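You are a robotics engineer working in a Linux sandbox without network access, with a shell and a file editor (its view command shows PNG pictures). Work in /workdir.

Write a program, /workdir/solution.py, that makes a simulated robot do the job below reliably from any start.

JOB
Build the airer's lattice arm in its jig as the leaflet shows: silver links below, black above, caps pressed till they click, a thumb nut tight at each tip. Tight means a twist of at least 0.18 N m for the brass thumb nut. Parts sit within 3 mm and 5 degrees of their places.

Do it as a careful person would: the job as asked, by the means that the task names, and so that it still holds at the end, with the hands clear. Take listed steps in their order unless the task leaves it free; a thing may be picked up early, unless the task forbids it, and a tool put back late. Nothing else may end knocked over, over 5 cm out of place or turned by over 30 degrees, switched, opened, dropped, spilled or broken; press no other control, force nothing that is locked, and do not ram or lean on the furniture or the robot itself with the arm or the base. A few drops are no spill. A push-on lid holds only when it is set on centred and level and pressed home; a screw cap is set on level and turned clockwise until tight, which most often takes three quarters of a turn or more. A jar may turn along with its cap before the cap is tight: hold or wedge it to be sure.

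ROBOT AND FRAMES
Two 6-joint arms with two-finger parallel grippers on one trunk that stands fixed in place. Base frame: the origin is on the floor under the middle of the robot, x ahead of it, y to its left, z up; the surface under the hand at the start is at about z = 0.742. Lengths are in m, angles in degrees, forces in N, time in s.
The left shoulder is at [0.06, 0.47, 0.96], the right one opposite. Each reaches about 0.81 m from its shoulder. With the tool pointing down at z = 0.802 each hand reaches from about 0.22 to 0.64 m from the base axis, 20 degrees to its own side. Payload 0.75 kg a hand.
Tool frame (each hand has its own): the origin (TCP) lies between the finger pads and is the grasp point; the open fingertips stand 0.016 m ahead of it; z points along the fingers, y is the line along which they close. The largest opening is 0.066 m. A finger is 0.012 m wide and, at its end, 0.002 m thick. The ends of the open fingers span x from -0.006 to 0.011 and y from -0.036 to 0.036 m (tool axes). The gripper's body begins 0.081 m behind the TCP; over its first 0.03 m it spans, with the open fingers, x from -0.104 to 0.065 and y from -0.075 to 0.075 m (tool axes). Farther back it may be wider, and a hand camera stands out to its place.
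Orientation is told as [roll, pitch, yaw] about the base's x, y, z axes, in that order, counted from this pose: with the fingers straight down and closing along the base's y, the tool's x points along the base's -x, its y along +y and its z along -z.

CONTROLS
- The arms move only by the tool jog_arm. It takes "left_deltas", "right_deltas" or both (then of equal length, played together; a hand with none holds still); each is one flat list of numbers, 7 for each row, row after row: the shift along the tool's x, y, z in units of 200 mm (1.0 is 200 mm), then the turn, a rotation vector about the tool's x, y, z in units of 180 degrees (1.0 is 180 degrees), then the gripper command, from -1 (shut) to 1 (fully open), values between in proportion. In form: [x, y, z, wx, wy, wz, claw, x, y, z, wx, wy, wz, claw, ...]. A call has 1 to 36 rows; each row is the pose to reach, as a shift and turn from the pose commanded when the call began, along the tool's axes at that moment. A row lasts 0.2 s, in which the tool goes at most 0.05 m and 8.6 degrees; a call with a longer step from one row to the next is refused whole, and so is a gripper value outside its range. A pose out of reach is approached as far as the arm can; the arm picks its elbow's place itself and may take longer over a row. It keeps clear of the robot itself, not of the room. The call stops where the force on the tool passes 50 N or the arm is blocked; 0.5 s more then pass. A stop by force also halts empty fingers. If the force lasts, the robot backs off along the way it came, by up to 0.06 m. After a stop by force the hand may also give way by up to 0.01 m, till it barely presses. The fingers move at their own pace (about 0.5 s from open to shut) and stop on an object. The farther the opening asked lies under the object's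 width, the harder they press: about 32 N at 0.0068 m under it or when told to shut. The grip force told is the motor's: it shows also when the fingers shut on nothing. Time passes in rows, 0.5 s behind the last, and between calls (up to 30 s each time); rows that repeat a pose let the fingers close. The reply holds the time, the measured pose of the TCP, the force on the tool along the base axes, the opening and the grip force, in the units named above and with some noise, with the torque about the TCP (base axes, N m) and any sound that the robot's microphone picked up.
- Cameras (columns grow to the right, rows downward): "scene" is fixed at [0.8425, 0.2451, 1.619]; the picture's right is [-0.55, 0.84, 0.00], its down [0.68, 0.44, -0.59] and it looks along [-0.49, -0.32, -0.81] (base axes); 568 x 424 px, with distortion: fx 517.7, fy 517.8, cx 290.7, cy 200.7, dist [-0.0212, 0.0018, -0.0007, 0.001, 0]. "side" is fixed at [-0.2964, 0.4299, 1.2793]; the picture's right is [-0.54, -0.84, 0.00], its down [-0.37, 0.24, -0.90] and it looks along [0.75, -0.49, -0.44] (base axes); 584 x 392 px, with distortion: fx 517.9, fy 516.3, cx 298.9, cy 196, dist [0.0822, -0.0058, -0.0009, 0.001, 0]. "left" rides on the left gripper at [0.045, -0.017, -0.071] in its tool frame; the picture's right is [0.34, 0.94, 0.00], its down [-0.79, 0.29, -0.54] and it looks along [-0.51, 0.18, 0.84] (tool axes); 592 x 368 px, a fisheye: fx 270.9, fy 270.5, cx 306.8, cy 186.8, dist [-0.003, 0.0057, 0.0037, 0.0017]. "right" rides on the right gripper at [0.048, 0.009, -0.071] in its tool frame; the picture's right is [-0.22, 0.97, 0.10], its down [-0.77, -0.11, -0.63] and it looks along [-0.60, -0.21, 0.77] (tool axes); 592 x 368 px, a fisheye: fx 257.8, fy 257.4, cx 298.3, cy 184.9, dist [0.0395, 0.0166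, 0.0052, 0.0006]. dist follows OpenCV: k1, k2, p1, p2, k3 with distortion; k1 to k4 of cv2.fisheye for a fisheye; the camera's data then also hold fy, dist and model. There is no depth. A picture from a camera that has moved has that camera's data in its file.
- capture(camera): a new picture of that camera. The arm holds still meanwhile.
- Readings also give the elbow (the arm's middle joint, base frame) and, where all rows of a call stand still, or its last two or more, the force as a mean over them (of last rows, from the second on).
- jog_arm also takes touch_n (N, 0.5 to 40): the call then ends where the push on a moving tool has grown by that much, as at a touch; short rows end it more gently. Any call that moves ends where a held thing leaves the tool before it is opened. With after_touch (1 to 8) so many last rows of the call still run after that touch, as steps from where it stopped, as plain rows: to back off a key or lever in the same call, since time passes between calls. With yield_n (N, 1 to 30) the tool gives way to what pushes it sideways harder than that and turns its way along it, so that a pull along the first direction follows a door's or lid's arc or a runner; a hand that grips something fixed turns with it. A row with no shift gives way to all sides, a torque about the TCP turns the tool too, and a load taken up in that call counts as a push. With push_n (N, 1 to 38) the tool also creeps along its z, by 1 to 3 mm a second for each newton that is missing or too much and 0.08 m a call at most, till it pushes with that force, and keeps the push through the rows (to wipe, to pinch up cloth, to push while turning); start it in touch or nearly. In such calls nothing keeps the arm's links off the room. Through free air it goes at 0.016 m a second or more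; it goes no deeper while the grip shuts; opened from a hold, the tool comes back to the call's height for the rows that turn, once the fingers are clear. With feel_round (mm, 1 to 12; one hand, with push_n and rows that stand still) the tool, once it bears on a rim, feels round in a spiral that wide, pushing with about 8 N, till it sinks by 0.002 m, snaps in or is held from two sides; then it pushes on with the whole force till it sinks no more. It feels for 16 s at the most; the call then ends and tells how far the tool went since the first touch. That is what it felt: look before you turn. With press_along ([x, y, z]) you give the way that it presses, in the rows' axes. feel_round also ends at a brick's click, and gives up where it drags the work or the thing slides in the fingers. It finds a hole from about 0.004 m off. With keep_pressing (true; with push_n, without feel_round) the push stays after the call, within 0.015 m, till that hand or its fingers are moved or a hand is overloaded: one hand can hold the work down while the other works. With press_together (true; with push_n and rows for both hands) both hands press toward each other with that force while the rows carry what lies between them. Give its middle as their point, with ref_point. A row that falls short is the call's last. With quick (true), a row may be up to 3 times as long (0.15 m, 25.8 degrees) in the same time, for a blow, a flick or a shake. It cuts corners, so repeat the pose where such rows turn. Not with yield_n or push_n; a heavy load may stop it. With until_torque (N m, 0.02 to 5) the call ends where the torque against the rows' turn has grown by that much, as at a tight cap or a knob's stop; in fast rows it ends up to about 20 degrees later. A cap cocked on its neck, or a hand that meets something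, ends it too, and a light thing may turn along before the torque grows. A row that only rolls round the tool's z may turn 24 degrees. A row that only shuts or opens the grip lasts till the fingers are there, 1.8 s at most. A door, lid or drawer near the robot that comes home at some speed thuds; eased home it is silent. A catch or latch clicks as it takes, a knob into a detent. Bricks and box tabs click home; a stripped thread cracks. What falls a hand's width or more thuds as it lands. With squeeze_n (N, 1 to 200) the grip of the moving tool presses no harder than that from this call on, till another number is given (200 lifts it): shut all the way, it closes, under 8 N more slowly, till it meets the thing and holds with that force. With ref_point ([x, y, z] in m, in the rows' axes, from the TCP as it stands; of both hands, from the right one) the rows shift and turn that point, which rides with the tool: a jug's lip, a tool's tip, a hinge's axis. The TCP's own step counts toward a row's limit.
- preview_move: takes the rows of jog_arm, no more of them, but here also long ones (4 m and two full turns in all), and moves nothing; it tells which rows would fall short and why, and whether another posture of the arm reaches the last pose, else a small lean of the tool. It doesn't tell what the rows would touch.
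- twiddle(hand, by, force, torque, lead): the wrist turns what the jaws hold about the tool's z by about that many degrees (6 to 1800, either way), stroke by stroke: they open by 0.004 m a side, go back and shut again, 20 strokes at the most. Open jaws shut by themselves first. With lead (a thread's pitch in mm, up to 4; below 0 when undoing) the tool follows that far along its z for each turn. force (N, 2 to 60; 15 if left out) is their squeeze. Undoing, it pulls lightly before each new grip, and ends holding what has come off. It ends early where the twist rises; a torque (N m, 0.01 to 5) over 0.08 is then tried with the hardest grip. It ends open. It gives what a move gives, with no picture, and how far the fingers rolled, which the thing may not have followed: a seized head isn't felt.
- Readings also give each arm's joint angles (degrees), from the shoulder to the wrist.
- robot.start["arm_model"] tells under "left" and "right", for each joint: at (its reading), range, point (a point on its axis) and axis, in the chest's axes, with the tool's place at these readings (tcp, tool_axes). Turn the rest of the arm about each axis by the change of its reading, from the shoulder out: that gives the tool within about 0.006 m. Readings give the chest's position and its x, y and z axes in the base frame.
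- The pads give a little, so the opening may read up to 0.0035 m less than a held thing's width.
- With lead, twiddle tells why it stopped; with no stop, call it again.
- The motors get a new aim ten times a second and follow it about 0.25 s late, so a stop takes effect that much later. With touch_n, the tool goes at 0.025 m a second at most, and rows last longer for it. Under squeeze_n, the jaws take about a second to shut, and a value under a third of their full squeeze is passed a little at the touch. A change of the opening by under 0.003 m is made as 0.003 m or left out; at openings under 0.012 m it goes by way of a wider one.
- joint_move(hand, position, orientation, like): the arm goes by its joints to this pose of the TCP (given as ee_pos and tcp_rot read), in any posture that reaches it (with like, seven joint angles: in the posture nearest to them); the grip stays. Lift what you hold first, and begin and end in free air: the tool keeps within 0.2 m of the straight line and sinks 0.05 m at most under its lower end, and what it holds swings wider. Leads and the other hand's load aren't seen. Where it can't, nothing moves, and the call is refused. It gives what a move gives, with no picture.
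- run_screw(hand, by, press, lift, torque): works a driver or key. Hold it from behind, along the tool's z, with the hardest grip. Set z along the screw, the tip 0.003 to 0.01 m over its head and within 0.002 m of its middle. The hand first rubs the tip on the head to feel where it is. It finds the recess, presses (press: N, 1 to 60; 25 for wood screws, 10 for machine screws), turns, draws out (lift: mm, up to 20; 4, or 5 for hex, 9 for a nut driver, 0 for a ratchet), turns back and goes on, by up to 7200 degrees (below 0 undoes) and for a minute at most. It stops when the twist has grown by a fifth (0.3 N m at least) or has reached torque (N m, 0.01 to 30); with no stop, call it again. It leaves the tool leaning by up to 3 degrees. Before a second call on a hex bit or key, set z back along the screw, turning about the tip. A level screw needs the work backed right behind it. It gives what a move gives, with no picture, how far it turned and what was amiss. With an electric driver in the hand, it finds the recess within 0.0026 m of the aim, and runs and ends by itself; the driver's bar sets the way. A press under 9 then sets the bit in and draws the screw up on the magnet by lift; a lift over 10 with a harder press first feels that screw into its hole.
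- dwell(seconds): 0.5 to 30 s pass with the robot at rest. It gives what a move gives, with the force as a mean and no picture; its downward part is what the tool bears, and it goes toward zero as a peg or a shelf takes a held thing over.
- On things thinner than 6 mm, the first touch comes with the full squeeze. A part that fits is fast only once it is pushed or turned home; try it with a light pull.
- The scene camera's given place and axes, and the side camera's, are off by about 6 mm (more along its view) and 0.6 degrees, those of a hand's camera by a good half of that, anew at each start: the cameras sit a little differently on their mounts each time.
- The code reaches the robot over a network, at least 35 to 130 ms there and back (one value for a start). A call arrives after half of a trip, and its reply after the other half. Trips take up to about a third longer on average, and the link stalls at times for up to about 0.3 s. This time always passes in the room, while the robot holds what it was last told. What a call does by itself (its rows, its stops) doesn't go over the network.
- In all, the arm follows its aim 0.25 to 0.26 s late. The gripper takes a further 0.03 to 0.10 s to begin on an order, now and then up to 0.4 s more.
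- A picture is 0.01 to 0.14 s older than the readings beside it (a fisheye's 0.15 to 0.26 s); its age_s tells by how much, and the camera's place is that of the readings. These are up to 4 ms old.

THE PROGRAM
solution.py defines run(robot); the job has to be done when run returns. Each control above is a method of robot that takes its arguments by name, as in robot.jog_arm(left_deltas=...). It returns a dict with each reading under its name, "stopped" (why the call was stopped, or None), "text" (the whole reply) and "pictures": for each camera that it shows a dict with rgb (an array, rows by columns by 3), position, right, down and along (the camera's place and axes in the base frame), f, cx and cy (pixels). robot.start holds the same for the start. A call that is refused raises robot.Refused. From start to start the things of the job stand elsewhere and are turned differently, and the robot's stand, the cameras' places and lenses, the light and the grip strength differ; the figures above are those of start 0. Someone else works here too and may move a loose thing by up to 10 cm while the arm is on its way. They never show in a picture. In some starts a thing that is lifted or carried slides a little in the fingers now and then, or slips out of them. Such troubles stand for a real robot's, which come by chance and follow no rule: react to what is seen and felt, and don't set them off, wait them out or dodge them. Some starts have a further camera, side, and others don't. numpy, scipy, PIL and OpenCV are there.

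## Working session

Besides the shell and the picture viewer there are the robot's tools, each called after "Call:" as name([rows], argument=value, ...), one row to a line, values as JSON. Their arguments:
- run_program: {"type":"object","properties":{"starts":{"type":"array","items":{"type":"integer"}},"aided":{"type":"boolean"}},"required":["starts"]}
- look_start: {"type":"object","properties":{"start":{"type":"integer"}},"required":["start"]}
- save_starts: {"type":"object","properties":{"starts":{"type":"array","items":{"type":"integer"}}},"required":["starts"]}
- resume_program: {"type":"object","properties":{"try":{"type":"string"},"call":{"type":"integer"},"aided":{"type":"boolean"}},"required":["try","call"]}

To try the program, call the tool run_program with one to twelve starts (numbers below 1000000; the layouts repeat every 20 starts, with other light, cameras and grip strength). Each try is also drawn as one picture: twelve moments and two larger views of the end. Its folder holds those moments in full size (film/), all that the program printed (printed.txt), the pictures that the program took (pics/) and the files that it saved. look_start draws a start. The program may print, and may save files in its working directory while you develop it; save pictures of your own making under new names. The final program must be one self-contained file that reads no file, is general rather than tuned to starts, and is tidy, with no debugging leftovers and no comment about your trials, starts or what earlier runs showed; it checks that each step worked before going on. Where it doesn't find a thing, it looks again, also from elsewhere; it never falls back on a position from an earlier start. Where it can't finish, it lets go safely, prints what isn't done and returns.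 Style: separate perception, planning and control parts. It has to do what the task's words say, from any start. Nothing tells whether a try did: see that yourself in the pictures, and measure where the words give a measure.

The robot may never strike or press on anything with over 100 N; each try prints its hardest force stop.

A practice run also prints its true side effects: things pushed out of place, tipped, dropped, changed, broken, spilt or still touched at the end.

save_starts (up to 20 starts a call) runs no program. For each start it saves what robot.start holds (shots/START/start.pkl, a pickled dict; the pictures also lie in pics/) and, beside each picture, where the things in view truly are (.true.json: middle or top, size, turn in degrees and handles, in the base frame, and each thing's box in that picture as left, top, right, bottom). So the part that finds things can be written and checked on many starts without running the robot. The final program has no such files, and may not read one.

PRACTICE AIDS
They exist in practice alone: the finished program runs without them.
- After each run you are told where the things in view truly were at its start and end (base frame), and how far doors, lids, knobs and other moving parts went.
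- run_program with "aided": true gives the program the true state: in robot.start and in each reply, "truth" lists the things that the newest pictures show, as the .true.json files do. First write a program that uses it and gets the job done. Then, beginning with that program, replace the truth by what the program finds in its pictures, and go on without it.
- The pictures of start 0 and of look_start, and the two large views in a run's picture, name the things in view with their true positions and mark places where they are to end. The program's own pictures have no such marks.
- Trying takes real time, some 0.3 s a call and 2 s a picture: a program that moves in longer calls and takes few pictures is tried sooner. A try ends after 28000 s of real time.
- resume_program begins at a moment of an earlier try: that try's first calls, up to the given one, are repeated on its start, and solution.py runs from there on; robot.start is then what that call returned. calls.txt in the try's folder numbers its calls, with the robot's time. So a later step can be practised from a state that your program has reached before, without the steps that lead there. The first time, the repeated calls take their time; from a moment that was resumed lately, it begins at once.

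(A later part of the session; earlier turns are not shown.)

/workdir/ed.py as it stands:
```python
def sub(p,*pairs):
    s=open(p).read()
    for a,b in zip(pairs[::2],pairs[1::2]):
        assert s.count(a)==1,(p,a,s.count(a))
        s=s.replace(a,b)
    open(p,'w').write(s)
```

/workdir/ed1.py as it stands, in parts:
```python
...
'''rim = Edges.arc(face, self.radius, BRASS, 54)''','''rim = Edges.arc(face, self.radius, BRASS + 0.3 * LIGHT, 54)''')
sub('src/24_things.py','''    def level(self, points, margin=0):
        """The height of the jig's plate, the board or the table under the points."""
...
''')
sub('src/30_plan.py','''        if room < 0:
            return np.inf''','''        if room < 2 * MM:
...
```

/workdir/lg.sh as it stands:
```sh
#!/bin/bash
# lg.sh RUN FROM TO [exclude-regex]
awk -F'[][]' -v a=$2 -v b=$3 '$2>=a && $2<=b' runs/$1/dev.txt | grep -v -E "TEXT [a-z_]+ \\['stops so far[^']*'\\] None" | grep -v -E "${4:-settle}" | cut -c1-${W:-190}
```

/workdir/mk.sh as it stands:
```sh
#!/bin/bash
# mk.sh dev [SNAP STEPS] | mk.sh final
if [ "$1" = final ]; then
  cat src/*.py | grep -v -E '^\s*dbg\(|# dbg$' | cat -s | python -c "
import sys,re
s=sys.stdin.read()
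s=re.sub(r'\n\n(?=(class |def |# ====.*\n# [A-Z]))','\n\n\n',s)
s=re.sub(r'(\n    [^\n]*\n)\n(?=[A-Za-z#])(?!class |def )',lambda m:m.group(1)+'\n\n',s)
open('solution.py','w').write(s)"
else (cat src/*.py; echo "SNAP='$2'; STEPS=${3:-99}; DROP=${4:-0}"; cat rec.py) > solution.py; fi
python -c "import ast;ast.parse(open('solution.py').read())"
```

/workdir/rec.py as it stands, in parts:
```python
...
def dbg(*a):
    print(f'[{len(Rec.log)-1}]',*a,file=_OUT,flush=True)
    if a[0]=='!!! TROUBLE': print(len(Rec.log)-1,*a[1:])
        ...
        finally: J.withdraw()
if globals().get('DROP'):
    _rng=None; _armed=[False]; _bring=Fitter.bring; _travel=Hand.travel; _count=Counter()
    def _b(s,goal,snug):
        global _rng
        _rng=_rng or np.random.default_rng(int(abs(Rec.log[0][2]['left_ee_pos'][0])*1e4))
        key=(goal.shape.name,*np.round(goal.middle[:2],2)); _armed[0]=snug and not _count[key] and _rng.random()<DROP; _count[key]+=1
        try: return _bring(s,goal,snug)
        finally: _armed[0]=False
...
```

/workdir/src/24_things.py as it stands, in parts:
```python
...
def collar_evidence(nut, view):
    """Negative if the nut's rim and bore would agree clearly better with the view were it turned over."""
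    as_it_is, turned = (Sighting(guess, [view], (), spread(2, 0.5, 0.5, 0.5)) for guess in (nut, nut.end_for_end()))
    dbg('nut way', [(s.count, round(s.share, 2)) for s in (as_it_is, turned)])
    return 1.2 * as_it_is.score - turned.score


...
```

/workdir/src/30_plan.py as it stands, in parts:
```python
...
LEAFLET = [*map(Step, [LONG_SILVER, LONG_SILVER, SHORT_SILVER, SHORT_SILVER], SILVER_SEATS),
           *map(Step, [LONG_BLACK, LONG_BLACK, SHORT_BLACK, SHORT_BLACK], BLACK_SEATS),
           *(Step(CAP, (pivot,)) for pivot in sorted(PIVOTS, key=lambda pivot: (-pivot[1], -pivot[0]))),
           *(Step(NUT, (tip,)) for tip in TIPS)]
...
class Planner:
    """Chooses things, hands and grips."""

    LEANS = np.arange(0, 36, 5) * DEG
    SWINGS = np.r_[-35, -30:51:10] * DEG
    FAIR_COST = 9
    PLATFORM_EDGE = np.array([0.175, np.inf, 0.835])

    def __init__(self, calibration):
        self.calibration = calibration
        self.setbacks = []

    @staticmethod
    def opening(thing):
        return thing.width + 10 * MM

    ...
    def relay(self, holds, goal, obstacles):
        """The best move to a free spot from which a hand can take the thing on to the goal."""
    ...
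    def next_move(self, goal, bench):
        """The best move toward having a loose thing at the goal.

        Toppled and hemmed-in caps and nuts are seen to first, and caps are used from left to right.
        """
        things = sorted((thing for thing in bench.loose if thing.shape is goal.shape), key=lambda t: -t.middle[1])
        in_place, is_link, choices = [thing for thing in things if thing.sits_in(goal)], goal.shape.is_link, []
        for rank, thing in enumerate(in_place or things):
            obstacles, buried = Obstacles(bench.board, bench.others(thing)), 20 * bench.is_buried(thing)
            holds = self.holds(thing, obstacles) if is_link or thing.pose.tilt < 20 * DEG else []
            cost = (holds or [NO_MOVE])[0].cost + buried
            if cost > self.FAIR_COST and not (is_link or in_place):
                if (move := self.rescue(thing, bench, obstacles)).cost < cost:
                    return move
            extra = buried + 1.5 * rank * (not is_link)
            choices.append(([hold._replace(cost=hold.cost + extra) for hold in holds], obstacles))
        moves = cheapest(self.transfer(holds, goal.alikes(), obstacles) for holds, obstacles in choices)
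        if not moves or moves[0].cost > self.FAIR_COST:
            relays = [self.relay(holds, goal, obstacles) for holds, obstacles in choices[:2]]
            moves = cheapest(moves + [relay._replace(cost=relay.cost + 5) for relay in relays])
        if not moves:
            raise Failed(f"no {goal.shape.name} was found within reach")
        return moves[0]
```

View /workdir/runs/028_start40/film.png

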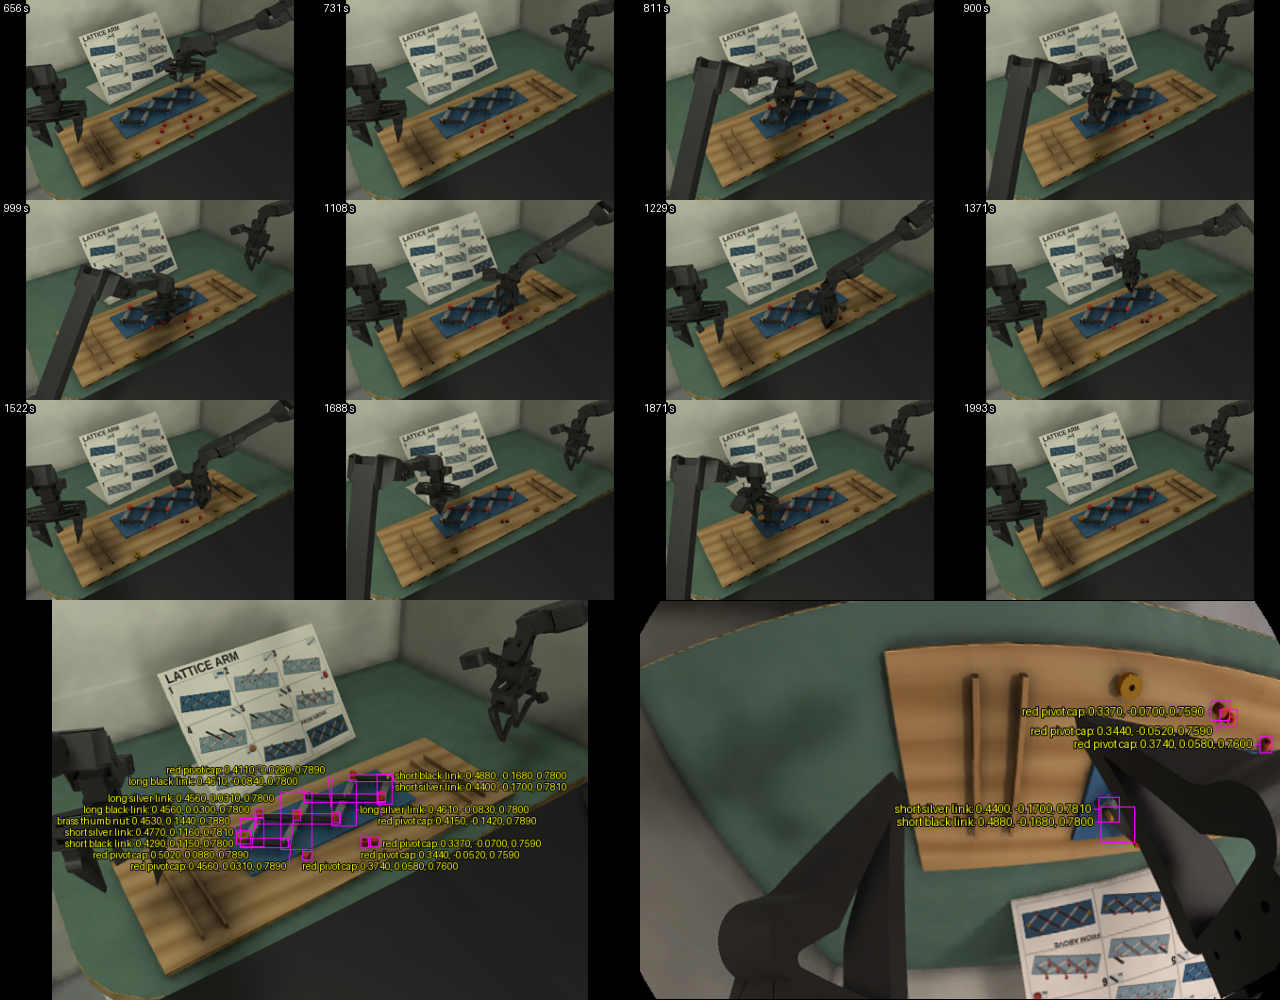

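```bash
cd /workdir && python - <<'E'
from ed import sub
sub('rec.py','_armed[0]=snug and not _count[key] and _rng.random()<DROP','_armed[0]=snug and _count[key]<DROP and _rng.random()<DROP')
sub('src/24_things.py',"    dbg('nut way', [(s.count, round(s.share, 2)) for s in (as_it_is, turned)])\n","")
E
./mk.sh dev /workdir/runs/027_start40/snap656.pkl 2 4
```

```text
(no output)
```

Call:
resume_program(try="027_start40", call=1082)

```text
start 40: the program ran to its end; ended at 2836 s after 651 calls; force stops 0; side effects: none; picture: runs/029_start40/film.png
truly, at the start (base frame, m): long silver link middle [0.459, 0.272, 0.773], turned 99.0 degrees; long silver link middle [0.427, 0.278, 0.773], turned 100.0 degrees; short silver link middle [0.371, 0.269, 0.775], turned 57.0 degrees; short silver link middle [0.318, 0.275, 0.775], turned -93.0 degrees; long black link middle [0.49, -0.329, 0.769], turned 99.0 degrees; long black link middle [0.442, -0.324, 0.769], turned 92.0 degrees; short black link middle [0.396, -0.327, 0.769], turned -69.0 degrees; short black link middle [0.346, -0.328, 0.769], turned -104.0 degrees; red pivot cap middle [0.305, 0.079, 0.759], turned -165.0 degrees; red pivot cap middle [0.272, -0.043, 0.748], turned 62.0 degrees; red pivot cap middle [0.309, -0.051, 0.759], turned -50.0 degrees; red pivot cap middle [0.323, -0.123, 0.759], turned -29.0 degrees; red pivot cap middle [0.342, 0.038, 0.759], turned 68.0 degrees; red pivot cap middle [0.366, 0.013, 0.759], turned 56.0 degrees; brass thumb nut middle [0.29, 0.167, 0.759], turned 177.0 degrees; red pivot cap middle [0.344, -0.063, 0.759], turned -175.0 degrees
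truly, at the end (base frame, m): long silver link middle [0.461, -0.083, 0.78], turned 132.0 degrees; long silver link middle [0.457, 0.031, 0.78], turned 132.0 degrees; short silver link middle [0.478, 0.117, 0.781], turned -48.0 degrees; short silver link middle [0.441, -0.169, 0.781], turned 132.0 degrees; long black link middle [0.462, -0.082, 0.78], turned 52.0 degrees; long black link middle [0.457, 0.031, 0.78], turned 52.0 degrees; short black link middle [0.43, 0.116, 0.78], turned -128.0 degrees; short black link middle [0.488, -0.168, 0.78], turned -128.0 degrees; red pivot cap middle [0.503, 0.089, 0.789], turned 156.0 degrees; red pivot cap middle [0.345, -0.052, 0.759], turned -136.0 degrees; red pivot cap middle [0.411, -0.028, 0.789], turned -54.0 degrees; red pivot cap middle [0.416, -0.141, 0.789], turned -46.0 degrees; red pivot cap middle [0.374, 0.058, 0.76], turned -58.0 degrees; red pivot cap middle [0.457, 0.031, 0.789], turned 36.0 degrees; brass thumb nut middle [0.453, 0.145, 0.788], turned 44.0 degrees; red pivot cap middle [0.34, -0.075, 0.759], turned -168.0 degrees
moved left
moved right
3 the thumb nut does not lie as it was seen
30 injected drop
31 the thumb nut slipped out of the fingers
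61 injected drop
62 the thumb nut slipped out of the fingers
88 injected drop
89 the thumb nut slipped out of the fingers
118 injected drop
119 the thumb nut slipped out of the fingers
374 the right hand was stopped: stopped in row 6 (right hand): the held thing left the tool; the commanded pose is now the measured one
403 injected drop
404 the thumb nut slipped out of the fingers
436 injected drop
437 the thumb nut slipped out of the fingers
462 injected drop
463 the thumb nut slipped out of the fingers
```

```bash
cd /workdir; ./lg.sh 029_start40 30 520 'settle|sink|wind|press|look|NUT|confirm' | cut -c1-210
```

```text
[31] !!! TROUBLE the thumb nut slipped out of the fingers
[37] follow thumb nut (-130.0 196.0 -6.3 y0.0 t0.0) 0.58
[44] identify thumb nut [(126, 1.0, '(-127.8 195.1 -6.1 y3.5 t0.6)'), (129, 1.0, '(-127.7 195.1 -6.0 y163.1 t0.4)'), (127, 0.99, '(-127.8 195.1 -6.1 y163.1 t0.0)')]
[44]   colour 1.0 (-127.8 195.1 -6.1 y163.1 t0.0)
[44] === PLAN thumb nut left 0.2 lean 0 [ 3.5  0.  19.1] True (-127.8 195.1 -6.1 y-46.9 t0.0) (0.3 171.4 21.5 y15.0 t0.0)
[57] shut 23.2 24.5 [ 0.99 -0.94 -0.29]
[59] track 34 0.97 [-1.17  0.03  0.  ] | slid 35 1.0 [-0.93 -0.06 -0.35] [-0.  -0.2  0. ] 
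[60] INJECTED DROP at row 9 of 17
[62] !!! TROUBLE the thumb nut slipped out of the fingers
[68] follow thumb nut (-56.0 180.0 -6.3 y0.0 t0.0) 0.55
[75] identify thumb nut [(126, 0.99, '(-55.8 180.5 1.5 y0.9 t0.9)'), (126, 1.0, '(-55.7 180.4 1.5 y160.5 t1.4)'), (125, 0.99, '(-55.8 180.6 1.4 y160.5 t0.0)')]
[75]   colour 0.99 (-55.8 180.6 1.4 y160.5 t0.0)
[75] === PLAN thumb nut left 0.2 lean 0 [ 3.5  0.  19.1] True (-55.8 180.6 1.4 y-49.5 t0.0) (0.3 171.4 21.5 y-15.0 t0.0)
[84] shut 21.8 24.5 [ 0.54 -0.04  0.29]
[86] track 34 1.0 [-0.98 -0.18  0.  ] | slid 32 0.94 [-0.14  0.   -1.11] [-0.    0.37 -0.  ] 
[87] INJECTED DROP at row 2 of 11
[89] !!! TROUBLE the thumb nut slipped out of the fingers
[95] follow thumb nut (-58.0 178.0 -6.3 y0.0 t0.0) 0.54
[102] identify thumb nut [(126, 1.0, '(-55.7 180.3 1.5 y-6.4 t0.8)'), (129, 1.0, '(-55.6 180.3 1.6 y153.3 t1.2)'), (127, 0.99, '(-55.7 180.4 1.5 y153.3 t0.0)')]
[102]   colour 0.99 (-55.7 180.4 1.5 y153.3 t0.0)
[102] === PLAN thumb nut left 0.2 lean 0 [ 3.5  0.  19.1] True (-55.7 180.4 1.5 y-41.7 t0.0) (0.3 171.4 21.5 y-75.0 t0.0)
[114] shut 21.8 24.5 [-0.54 -0.05 -0.23]
[116] track 33 1.0 [ 0.03 -0.12  0.  ] | slid 33 1.0 [ 0.59  0.01 -0.74] [ 0.   -0.39 -0.  ] 
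[117] INJECTED DROP at row 3 of 11
[119] !!! TROUBLE the thumb nut slipped out of the fingers
[125] follow thumb nut (-82.0 180.0 -6.3 y0.0 t0.0) 0.6
[132] identify thumb nut [(90, 0.75, '(-82.3 179.8 -9.0 y7.3 t2.9)'), (122, 0.99, '(-82.0 180.1 5.5 y172.7 t178.8)'), (120, 0.99, '(-82.1 180.0 5.5 y-7.3 t180.0)')]
[132]   colour 1.0 (-82.1 180.0 5.5 y-7.3 t180.0)
[132] === PLAN thumb nut left 7.4 lean 160 [ 7.17  0.48 -3.61] False (-82.1 180.0 5.5 y-7.3 t180.0) (-135.5 -20.0 9.3 y11.0 t110.0)
[143] shut 22.8 24.5 [ 0.56 -0.11 -0.58]
[145] track 28 0.6 [ 0.29  0.15 -0.  ] | slid 33 0.65 [-0.56  0.05  1.2 ] [-0.   -1.78 -0.  ] 
[149] track 22 0.47 [ 0.06 -0.17  0.  ] | slid 16 0.36 [-0.07 -0.03  0.44] [ 0.   -8.17  0.  ] 
[156] left -1.6 entry 4.0
[169] identify thumb nut [(127, 0.93, '(-149.4 -20.9 -5.3 y7.0 t2.2)'), (129, 0.96, '(-149.5 -21.0 -5.4 y47.2 t0.9)'), (127, 0.95, '(-149.6 -21.0 -5.5 y47.2 t0.0)')]
[169]   colour 0.99 (-149.6 -21.0 -5.5 y47.2 t0.0)
[169] === PLAN thumb nut left 2.1 lean 0 [ 3.5  0.  19.1] True (-149.6 -21.0 -5.5 y-132.8 t0.0) (0.3 171.4 21.5 y-105.0 t0.0)
[187] shut 21.8 24.5 [-0.16 -0.31  0.41]
[189] track 29 0.85 [ 0.28  0.14 -0.  ] | slid 30 0.88 [ 0.18 -0.02  0.18] [ 0.   -0.95  0.  ] 
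[193] track 34 1.0 [-0.05 -0.09  0.  ] | slid 31 0.94 [ 0.66  0.02 -0.98] [ 0.   -0.18  0.  ] 
[206] left 7.4 entry 13.2
[359] SNAP 17
[359] === PLAN thumb nut right 0.0 lean 0 [ 3.5  0.  19.1] True (-138.2 -174.1 -6.5 y45.0 t0.0) (1.0 -171.1 21.5 y30.0 t0.0)
[371] shut 22.8 24.5 [0.78 0.42 0.18]
[373] track 32 0.89 [-0.06  0.    0.  ] | slid 28 0.8 [ 0.35 -0.02 -0.49] [-0.   -0.57 -0.  ] 
[374] TEXT jog_arm ['stopped in row 6 (right hand): the held thing left the tool; the commanded pose is now the measured one'] stopped in row 6 (right hand): the held thing left the tool; th
[374] !!! TROUBLE the right hand was stopped: stopped in row 6 (right hand): the held thing left the tool; the commanded pose is now the measured one
[381] follow thumb nut (-140.0 -178.0 -6.3 y0.0 t0.0) 0.6
[388] identify thumb nut [(122, 0.92, '(-141.0 -177.1 -5.5 y9.8 t2.7)'), (122, 0.92, '(-141.0 -177.1 -5.5 y9.8 t2.7)'), (117, 0.88, '(-141.0 -177.5 -5.5 y9.8 t0.0)')]
[388]   colour 0.78 (-141.0 -177.5 -5.5 y9.8 t0.0)
[388] === PLAN thumb nut right 0.0 lean 0 [ 3.5  0.  19.1] True (-141.0 -177.5 -5.5 y24.8 t0.0) (1.0 -171.1 21.5 y30.0 t0.0)
[399] shut 23.2 24.5 [ 0.27  0.26 -0.14]
[401] track 29 0.78 [0.16 0.02 0.  ] | slid 27 0.77 [ 0.79  0.01 -0.73] [-0.   -0.49 -0.  ] 
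[402] INJECTED DROP at row 3 of 10
[404] !!! TROUBLE the thumb nut slipped out of the fingers
[416] follow thumb nut (-118.0 -176.0 -6.3 y0.0 t0.0) 0.59
[423] identify thumb nut [(131, 0.98, '(-118.9 -175.8 -5.8 y-6.8 t2.3)'), (136, 0.99, '(-118.8 -175.7 -5.8 y-165.5 t2.5)'), (129, 0.95, '(-118.8 -176.0 -5.8 y-165.5 t0.0)')]
[423]   colour 1.0 (-118.8 -176.0 -5.8 y-165.5 t0.0)
[423] === PLAN thumb nut right 0.1 lean 0 [ 3.5  0.  19.1] True (-118.8 -176.0 -5.8 y29.5 t0.0) (1.0 -171.1 21.5 y60.0 t0.0)
[432] shut 23.2 24.5 [ 0.55  0.09 -0.14]
[434] track 32 0.86 [0.2  0.01 0.  ] | slid 27 0.77 [ 0.71  0.02 -0.58] [ 0.   -0.53 -0.  ] 
[435] INJECTED DROP at row 4 of 11
[437] !!! TROUBLE the thumb nut slipped out of the fingers
[443] follow thumb nut (-86.0 -176.0 -6.3 y0.0 t0.0) 0.49
[450] identify thumb nut [(131, 0.97, '(-87.5 -174.6 -6.2 y-12.9 t2.1)'), (131, 0.98, '(-87.6 -174.6 -6.2 y-13.6 t2.6)'), (127, 0.95, '(-87.4 -174.8 -6.2 y-13.6 t0.0)')]
[450]   colour 1.0 (-87.4 -174.8 -6.2 y-13.6 t0.0)
[450] === PLAN thumb nut right 0.1 lean 0 [ 3.5  0.  19.1] True (-87.4 -174.8 -6.2 y31.4 t0.0) (1.0 -171.1 21.5 y75.0 t0.0)
[458] shut 23.4 24.5 [ 0.39 -0.24 -0.18]
[460] track 35 0.95 [0.02 0.01 0.  ] | slid 28 0.8 [ 0.93  0.01 -1.03] [-0.   -0.41  0.  ] 
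[461] INJECTED DROP at row 7 of 13
[463] !!! TROUBLE the thumb nut slipped out of the fingers
[469] follow thumb nut (-36.0 -172.0 -6.3 y0.0 t0.0) 0.54
[476] identify thumb nut [(132, 0.99, '(-37.5 -171.3 1.5 y3.1 t1.6)'), (135, 0.99, '(-37.4 -171.2 1.5 y-156.0 t2.1)'), (131, 0.96, '(-37.4 -171.5 1.4 y-156.0 t0.0)')]
[476]   colour 0.99 (-37.4 -171.5 1.4 y-156.0 t0.0)
[476] === PLAN thumb nut right 0.3 lean 0 [ 3.5  0.  19.1] True (-37.4 -171.5 1.4 y39.0 t0.0) (1.0 -171.1 21.5 y0.0 t0.0)
[484] shut 21.8 24.5 [-0.3   0.2  -0.04]
[486] track 30 0.86 [0.28 0.17 0.  ] | slid 27 0.82 [ 1.39 -0.03 -1.28] [-0.   -0.16  0.  ] 
[490] track 21 0.6 [ 0.19 -0.14 -0.  ] | slid 22 0.63 [0.14 0.08 0.12] [ 0.   -0.76  0.  ] 
[501] left 7.4 entry 13.0
```

```bash
cd /workdir; ./lg.sh 023_start14 100 330 'wind|press|NUT|confirm|lead' | cut -c1-190 | awk '/PLAN short silver/{p=1} p' | head -150
```

```text
[143] === PLAN short silver link left 7.8 lean 35 [-10.94   0.    12.85] True (-115.4 312.6 8.5 y-90.0 t0.0) (-23.2 -138.5 13.2 y-50.0 t0.0)
[146] look left True 78 0.68 [-0.21 -0.12  0.13] [-0.02  0.01 -0.05]
[148]   settle [2.21 0.88 0.54] [-0.02 -0.23 -0.04]
[149]   settle [1.24 0.64 0.45] [ 0.21  0.02 -0.15]
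[150]   settle [-1.42 -0.26 -2.16] [ 0.01  0.8  -0.29]
[151]   settle [-0.01 -0.36 -0.33] [-0.03  0.28 -0.42]
[152] look left True 42 0.61 [-0.16 -0.03 -0.05] [ 0.01 -0.   -0.03]
[153]   settle [ 2.73  0.31 -0.91] [ 0.2  -0.29  0.17]
[154]   settle [ 0.74 -0.79 -0.02] [-0.22  0.08 -0.24]
[155]   settle [-0.03  0.44 -0.49] [-0.05  0.47 -0.07]
[156] shut 13.9 15.4 [-0.13  0.43 -0.58]
[158] look left True 36 0.71 [-0.13 -0.05  0.01] [ 0.01 -0.01 -0.04]
[158] track 34 0.54 [0.44 0.08 0.  ] | slid 38 0.63 [ 0.48 -0.21 -0.72] [-0.   -0.09 -0.01] 
[162] look left True 98 0.95 [ 0.03 -0.17  0.09] [-0.02  0.01  0.01]
[162] track 34 0.54 [ 0.1   0.01 -0.01] | slid 35 0.58 [0.51 0.06 0.2 ] [-0.01  0.75 -0.05] 
[162]   settle [ -1.89   3.85 -10.61] [0.88 0.76 0.1 ]
[163]   settle [ 0.47 -0.39  0.69] [-0.55 -0.1   0.08]
[163]   settle [ 0.47 -0.39 -1.31] [-0.55 -0.1   0.08]
[164]   settle [-0.35  0.62  0.53] [-0.39  0.02  0.08]
[165]   settle [ 1.06 -0.54  2.57] [-0.79 -0.35  0.08]
[166]   settle [ 1.43 -0.71  2.21] [-0.87 -0.52  0.03]
[167]   settle [-0.13  0.04  0.33] [-0.75 -0.07  0.13]
[168]   sink [-1.24 -0.36 -4.59] [-0.38  0.18 -0.39] [ 1.5 -1.   1.4]
[169]   sink [-0.81 -0.37 -4.37] [-0.39  0.04 -0.42] [-1.   0.6  0.9]
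[170]   sink [-0.96  0.81 -3.55] [ 0.01  0.4  -0.12] [ 2.  -4.3  6.9]
[171]   sink [-1.04  0.83 -3.57] [ 0.01  0.43 -0.12] [-0.9  1.1  7.4]
[172]   sink [-1.03  0.86 -3.66] [-0.    0.45 -0.08] [-0.9  2.   7. ]
[173]   sink [-1.03  0.86 -3.66] [-0.    0.45 -0.08] [-1.7  2.   5.4]
[173] left 3.7 entry 4.2
[175] look left True 84 0.95 [ 0.28 -0.06  0.26] [-0.04 -0.02  0.03]
[175] track 45 0.7 [-0.31 -0.03  0.01] | slid 46 0.73 [-0.42  0.18  0.65] [0.03 0.13 0.11] 
[175]   settle [-1.01 -0.63  1.06] [-0.19 -0.04  0.17]
[176]   settle [-0.09  0.84 -0.11] [ 0.2  -0.42  0.15]
[177]   settle [-0.    0.86 -0.46] [ 0.25 -0.43  0.15]
[178]   settle [ 0.24 -0.57  0.61] [-0.31 -0.47  0.22]
[178]   settle [ 0.24 -0.57 -1.39] [-0.31 -0.47  0.22]
[179]   settle [-0.83  0.38 -1.26] [ 0.01 -0.44 -0.13]
[180]   settle [-0.75  0.13  0.05] [-0.02 -0.54 -0.21]
[181]   settle [-0.57  0.49 -0.1 ] [-0.01 -0.38  0.12]
[182]   settle [-0.57  0.49 -0.1 ] [-0.01 -0.38  0.12]
[183]   settle [-0.09  0.33  0.43] [-0.08 -0.44  0.24]
[184]   sink [ 0.3  -0.04 -4.8 ] [-0.18 -0.49  0.25] [-6.3 11.5  1.5]
[185]   sink [-0.41  1.06 -5.51] [ 0.43 -0.45 -0.17] [ 1.4 -1.9  1.8]
[186]   sink [-2.02  0.16 -5.53] [ 0.16  0.04 -0.19] [ 3.2 -5.2  1.6]
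[187]   sink [-0.27  1.55 -5.36] [ 0.45 -0.28  0.26] [ 1.9 -4.   2.7]
[187] left 5.4 entry 4.2
[189] look left True 85 0.97 [0.45 0.03 0.19] [-0.01 -0.02  0.04]
[189] track 45 0.71 [-0.1   0.07 -0.  ] | slid 47 0.73 [-0.1   0.04  0.39] [-0.01  0.2  -0.03] 
[189]   settle [-0.34  0.49 -0.5 ] [-0.34 -0.05 -0.15]
[189]   settle [-0.34  0.49 -2.5 ] [-0.34 -0.05 -0.15]
[190]   settle [ 0.03 -0.51 -1.11] [-0.51 -0.17 -0.24]
[191]   settle [-0.82  1.47 -1.6 ] [-0.06  0.25  0.15]
[192]   settle [-0.36  1.05 -1.15] [-0.21  0.13  0.15]
[193]   settle [ 0.22  0.37 -0.76] [-0.45 -0.02  0.21]
[194]   sink [-0.16  0.18 -7.61] [-0.34 -0.11 -0.18] [-4.7  7.1  1.8]
[195]   sink [-0.32  0.51 -5.  ] [-0.38 -0.15 -0.18] [-8.8 14.7  3.1]
[196]   sink [-0.5   0.59 -5.12] [-0.3  -0.1  -0.22] [ 0.7 -1.6  0.9]
[197]   sink [-0.57  0.64 -5.14] [-0.29 -0.09 -0.22] [0.4 0.3 2.8]
[198]   sink [-1.2   0.87 -4.11] [-0.14  0.04 -0.29] [-0.1  1.2  2.1]
[199]   sink [-1.31  0.8  -3.88] [-0.11  0.14 -0.28] [ 5.6 -7.   2.6]
[200]   sink [-1.5   0.81 -3.86] [-0.17  0.18 -0.07] [-5.   9.1  3.4]
[201]   sink [-1.53  0.93 -3.76] [ 0.1  -0.12 -0.2 ] [-4.5  7.1  4. ]
[201] left 3.8 entry 4.2
[203] look left True 87 0.97 [ 0.4  -0.02  0.12] [-0.02 -0.01  0.04]
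[203] track 42 0.69 [ 0.2  -0.03 -0.01] | slid 44 0.7 [0.08 0.04 0.08] [-0.   -0.08 -0.02] 
[203]   settle [ 2.04 -2.18 -0.94] [-0.35 -0.14  0.04]
[204]   settle [-1.14  0.47 -3.72] [0.61 0.83 0.02]
[205]   settle [-0.18  1.67 -3.39] [ 0.98  0.5  -0.  ]
[206]   settle [ 0.53 -0.74  1.12] [0.15 0.29 0.04]
[207]   settle [ 0.3  -0.34  0.29] [0.29 0.28 0.01]
[207]   settle [ 0.3  -0.34 -1.71] [0.29 0.28 0.01]
[208]   settle [-0.66  0.87 -2.63] [0.7 0.6 0. ]
[209]   settle [-1.05  1.09 -0.45] [0.77 0.68 0.01]
[210]   settle [ 0.08 -0.82  2.59] [-0.04  0.22 -0.02]
[211]   settle [ 0.45 -0.17  1.95] [ 0.22  0.13 -0.06]
[212]   settle [ 0.43 -0.15  1.76] [ 0.22  0.14 -0.07]
[213]   settle [ 0.45 -0.08  1.75] [ 0.23  0.14 -0.06]
[214]   settle [ 0.45 -0.08  1.75] [ 0.23  0.14 -0.06]
[215]   settle [ 0.45 -0.08  1.75] [ 0.23  0.14 -0.06]
[216]   settle [ 0.48 -0.23  1.95] [ 0.16  0.12 -0.07]
[217]   settle [ 0.48 -0.23  1.95] [ 0.16  0.12 -0.07]
[218]   settle [-0.02  0.19 -0.38] [ 0.15  0.13 -0.1 ]
[219]   sink [-0.46  0.54 -7.67] [ 0.31  0.26 -0.16] [-4.7  7.   1.8]
[220]   sink [-0.33  0.65 -7.13] [ 0.3   0.22 -0.16] [-5.9  9.3  1.6]
[221]   sink [-0.33  0.65 -7.13] [ 0.3   0.22 -0.16] [-6.   9.4  1.4]
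[222]   sink [-0.24  0.58 -6.83] [ 0.28  0.2  -0.15] [-4.8  6.8  2.4]
[223]   sink [-0.32  0.31 -4.7 ] [ 0.26  0.19 -0.16] [-3.   5.6  2.8]
[224]   sink [-0.22  0.42 -4.73] [ 0.26  0.14 -0.16] [-6.8  9.9  2.2]
[225]   sink [-0.07  0.36 -3.99] [ 0.22  0.1  -0.16] [-5.6  9.6  2.3]
[226]   sink [ 0.03  0.28 -4.01] [ 0.23  0.11 -0.15] [-1.3  0.   1.7]
[227]   sink [-0.2   0.38 -3.98] [ 0.22  0.16 -0.15] [-6.6 11.2  2.6]
[228]   sink [-0.53  0.12 -3.61] [ 0.21  0.16 -0.17] [-6.3 11.6  4.3]
[228] left 3.6 entry 4.2
[230] look left True 90 0.94 [-0.02 -0.05  0.02] [ 0.03 -0.01  0.02]
[230] track 41 0.66 [-0.06 -0.   -0.  ] | slid 41 0.65 [-0.38  0.14  0.68] [ 0.02 -0.12  0.05] 
[230]   settle [-2.83  3.22 -4.13] [ 0.33  0.38 -0.21]
[231]   settle [-0.54  0.6  -1.75] [-0.73 -0.4  -0.1 ]
[231]   settle [-0.54  0.6  -3.75] [-0.73 -0.4  -0.1 ]
[232]   settle [-0.33 -0.11 -1.17] [-0.9  -0.54 -0.15]
[233]   settle [-0.3  -0.23 -1.16] [-0.91 -0.54 -0.16]
[234]   settle [-0.71  0.07 -1.48] [-0.76 -0.46 -0.27]
[235]   settle [-0.59  0.16 -1.39] [-0.74 -0.5  -0.26]
[236]   settle [-0.56  0.11 -1.42] [-0.76 -0.52 -0.27]
[237]   settle [-0.61  0.09 -1.38] [-0.75 -0.5  -0.27]
[238]   settle [ 0.04  0.79 -1.52] [-0.7  -0.52  0.08]
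[239]   settle [0.52 0.75 0.26] [-0.81 -0.57  0.28]
[240]   settle [-0.19  0.49  0.21] [-0.71 -0.56 -0.2 ]
[241]   sink [-0.29  0.28 -5.47] [-0.72 -0.57 -0.28] [-2.8  4.   0.9]
[242]   sink [-0.41  0.38 -5.22] [-0.69 -0.54 -0.27] [-2.8  3.1  1.4]
[243]   sink [-0.64  0.69 -5.18] [-0.61 -0.48 -0.27] [-9.5 13.4  4.3]
[244]   sink [-1.12  1.19 -4.77] [-0.46 -0.36 -0.26] [-3.7  7.4  3.8]
[244] left 4.8 entry 4.2
[244] !!! TROUBLE the short silver link did not go down in its place
[248]   sink [ 3.31 -0.02 -2.25] [ 0.17 -0.84 -0.48] [-0.9  0.8  2.3]
[249]   sink [ 3.52 -0.2  -0.  ] [ 0.18 -0.78 -0.34] [-6.5  3.4 11.5]
[250]   sink [2.22 0.34 0.33] [ 0.28 -0.46 -0.51] [-5.9  5.5 16. ]
[251]   sink [1.95 0.31 0.33] [ 0.4  -0.39 -0.51] [-8.4  6.7 21.3]
[252]   sink [1.86 0.45 0.39] [ 0.48 -0.26 -0.42] [-10.4   6.8  25.4]
[258] look left True 76 0.88 [ 0.04  0.13 -0.06] [0.03 0.01 0.03]
[258] follow short silver link (-118.0 314.0 7.6 y90.0 t0.0) 0.52
[260] look left False 76 0.88 [ 0.  0. -0.] [-0. -0. -0.]
[263] look left False 76 0.88 [-0. -0. -0.] [-0. -0.  0.]
[263] identify short silver link [(202, 0.94, '(-118.1 313.0 8.3 y90.5 t0.6)'), (202, 0.94, '(-118.1 313.0 8.3 y90.5 t0.6)'), (199, 0.93, '(-118.1 313.0 8.3 y90.5 t0.0)')]
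[263]   colour 0.83 (-118.1 313.0 8.3 y-89.5 t0.0)
[263] === PLAN short silver link left 6.1 lean 0 [ 1.09  0.   12.6 ] False (-118.1 313.0 8.3 y-89.5 t0.0) (-141.7 -20.0 -1.1 y-90.0 t0.0)
[265] look left True 129 0.79 [ 0.02 -0.19  0.08] [-0.01  0.02 -0.01]
[267]   settle [ 0.39 -0.39  1.48] [-0.04 -0.14  0.05]
[268] look left True 44 0.9 [ 0.   -0.1   0.14] [-0.04 -0.01 -0.01]
[269]   settle [ 0.73 -0.44 -2.14] [ 0.06 -0.19 -0.  ]
[270]   settle [ 2.05 -0.69  0.51] [-0.1  -0.61  0.01]
[271]   settle [-0.53  0.43 -0.69] [0.19 0.15 0.03]
[272]   settle [-0.13  0.52  0.54] [0.13 0.05 0.11]
[273] shut 13.9 15.4 [-0.05  0.53  0.87]
[275] look left True 38 0.95 [-0.05 -0.05  0.05] [-0.02  0.   -0.02]
[275] track 70 0.88 [-0.11  0.07 -0.01] | slid 70 0.86 [-0.21  0.04  0.45] [-0.  -0.3 -0. ] 
[279] look left True 62 0.9 [ 0.29 -0.16 -0.1 ] [ 0.07  0.08 -0.08]
[279] track 69 0.86 [ 0.02  0.01 -0.  ] | slid 69 0.86 [-0.03  0.04  0.18] [ 0.   -0.2   0.04] 
[279]   settle [-2.03  2.54 -4.31] [0.51 0.06 0.15]
[280]   settle [-0.33  0.28 -0.31] [-0.2  -0.39  0.21]
[280]   settle [-0.33  0.28 -2.31] [-0.2  -0.39  0.21]
[281]   sink [ 0.12 -0.61 -6.87] [-0.45 -0.56  0.2 ] [-2.8  5.4  2.1]
[282]   sink [ 0.73 -1.69 -3.49] [-0.75 -0.77  0.19] [-4.6  7.8  1.8]
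[283]   sink [ 1.05 -1.81 -0.89] [-0.86 -0.82  0.21] [-4.8  7.9  2.8]
[284]   sink [ 0.66 -1.33 -0.39] [-0.72 -0.68  0.27] [-4.4  9.   5.3]
[285]   sink [ 0.29 -0.77 -0.23] [-0.56 -0.59  0.27] [-3.8  7.2  5.6]
[286]   sink [ 0.21 -0.8  -0.05] [-0.56 -0.58  0.27] [-5.4  8.5  9. ]
[286] left 0.0 entry 4.0
[292] look left True 188 0.93 [ 0.04  0.27 -0.05] [0.1  0.05 0.02]
[295] look left False 188 0.93 [-0. -0. -0.] [-0.  0.  0.]
[295] identify short silver link [(192, 0.86, '(-142.2 -18.3 -0.9 y90.0 t0.4)'), (193, 0.87, '(-142.2 -18.3 -0.9 y90.0 t0.4)'), (191, 0.86, '(-142.2 -18.3 -0.9 y90.0 t0.0)')]
```

```bash
cd /workdir && python - <<'E'
from ed import sub
sub('src/30_plan.py','    FAIR_COST = 9\n','    FAIR_COST = 9\n    RELAY_COST = 6\n',
'if not moves or moves[0].cost > self.FAIR_COST:','if not moves or moves[0].cost > self.RELAY_COST:',
'cost=relay.cost + 5)','cost=relay.cost + self.RELAY_COST)')
sub('rec.py',"if globals().get('DROP'):","else: del LEAFLET[STEPS:]\nif globals().get('DROP'):")
E
./mk.sh dev "" 8 0.3
```

```text
(no output)
```

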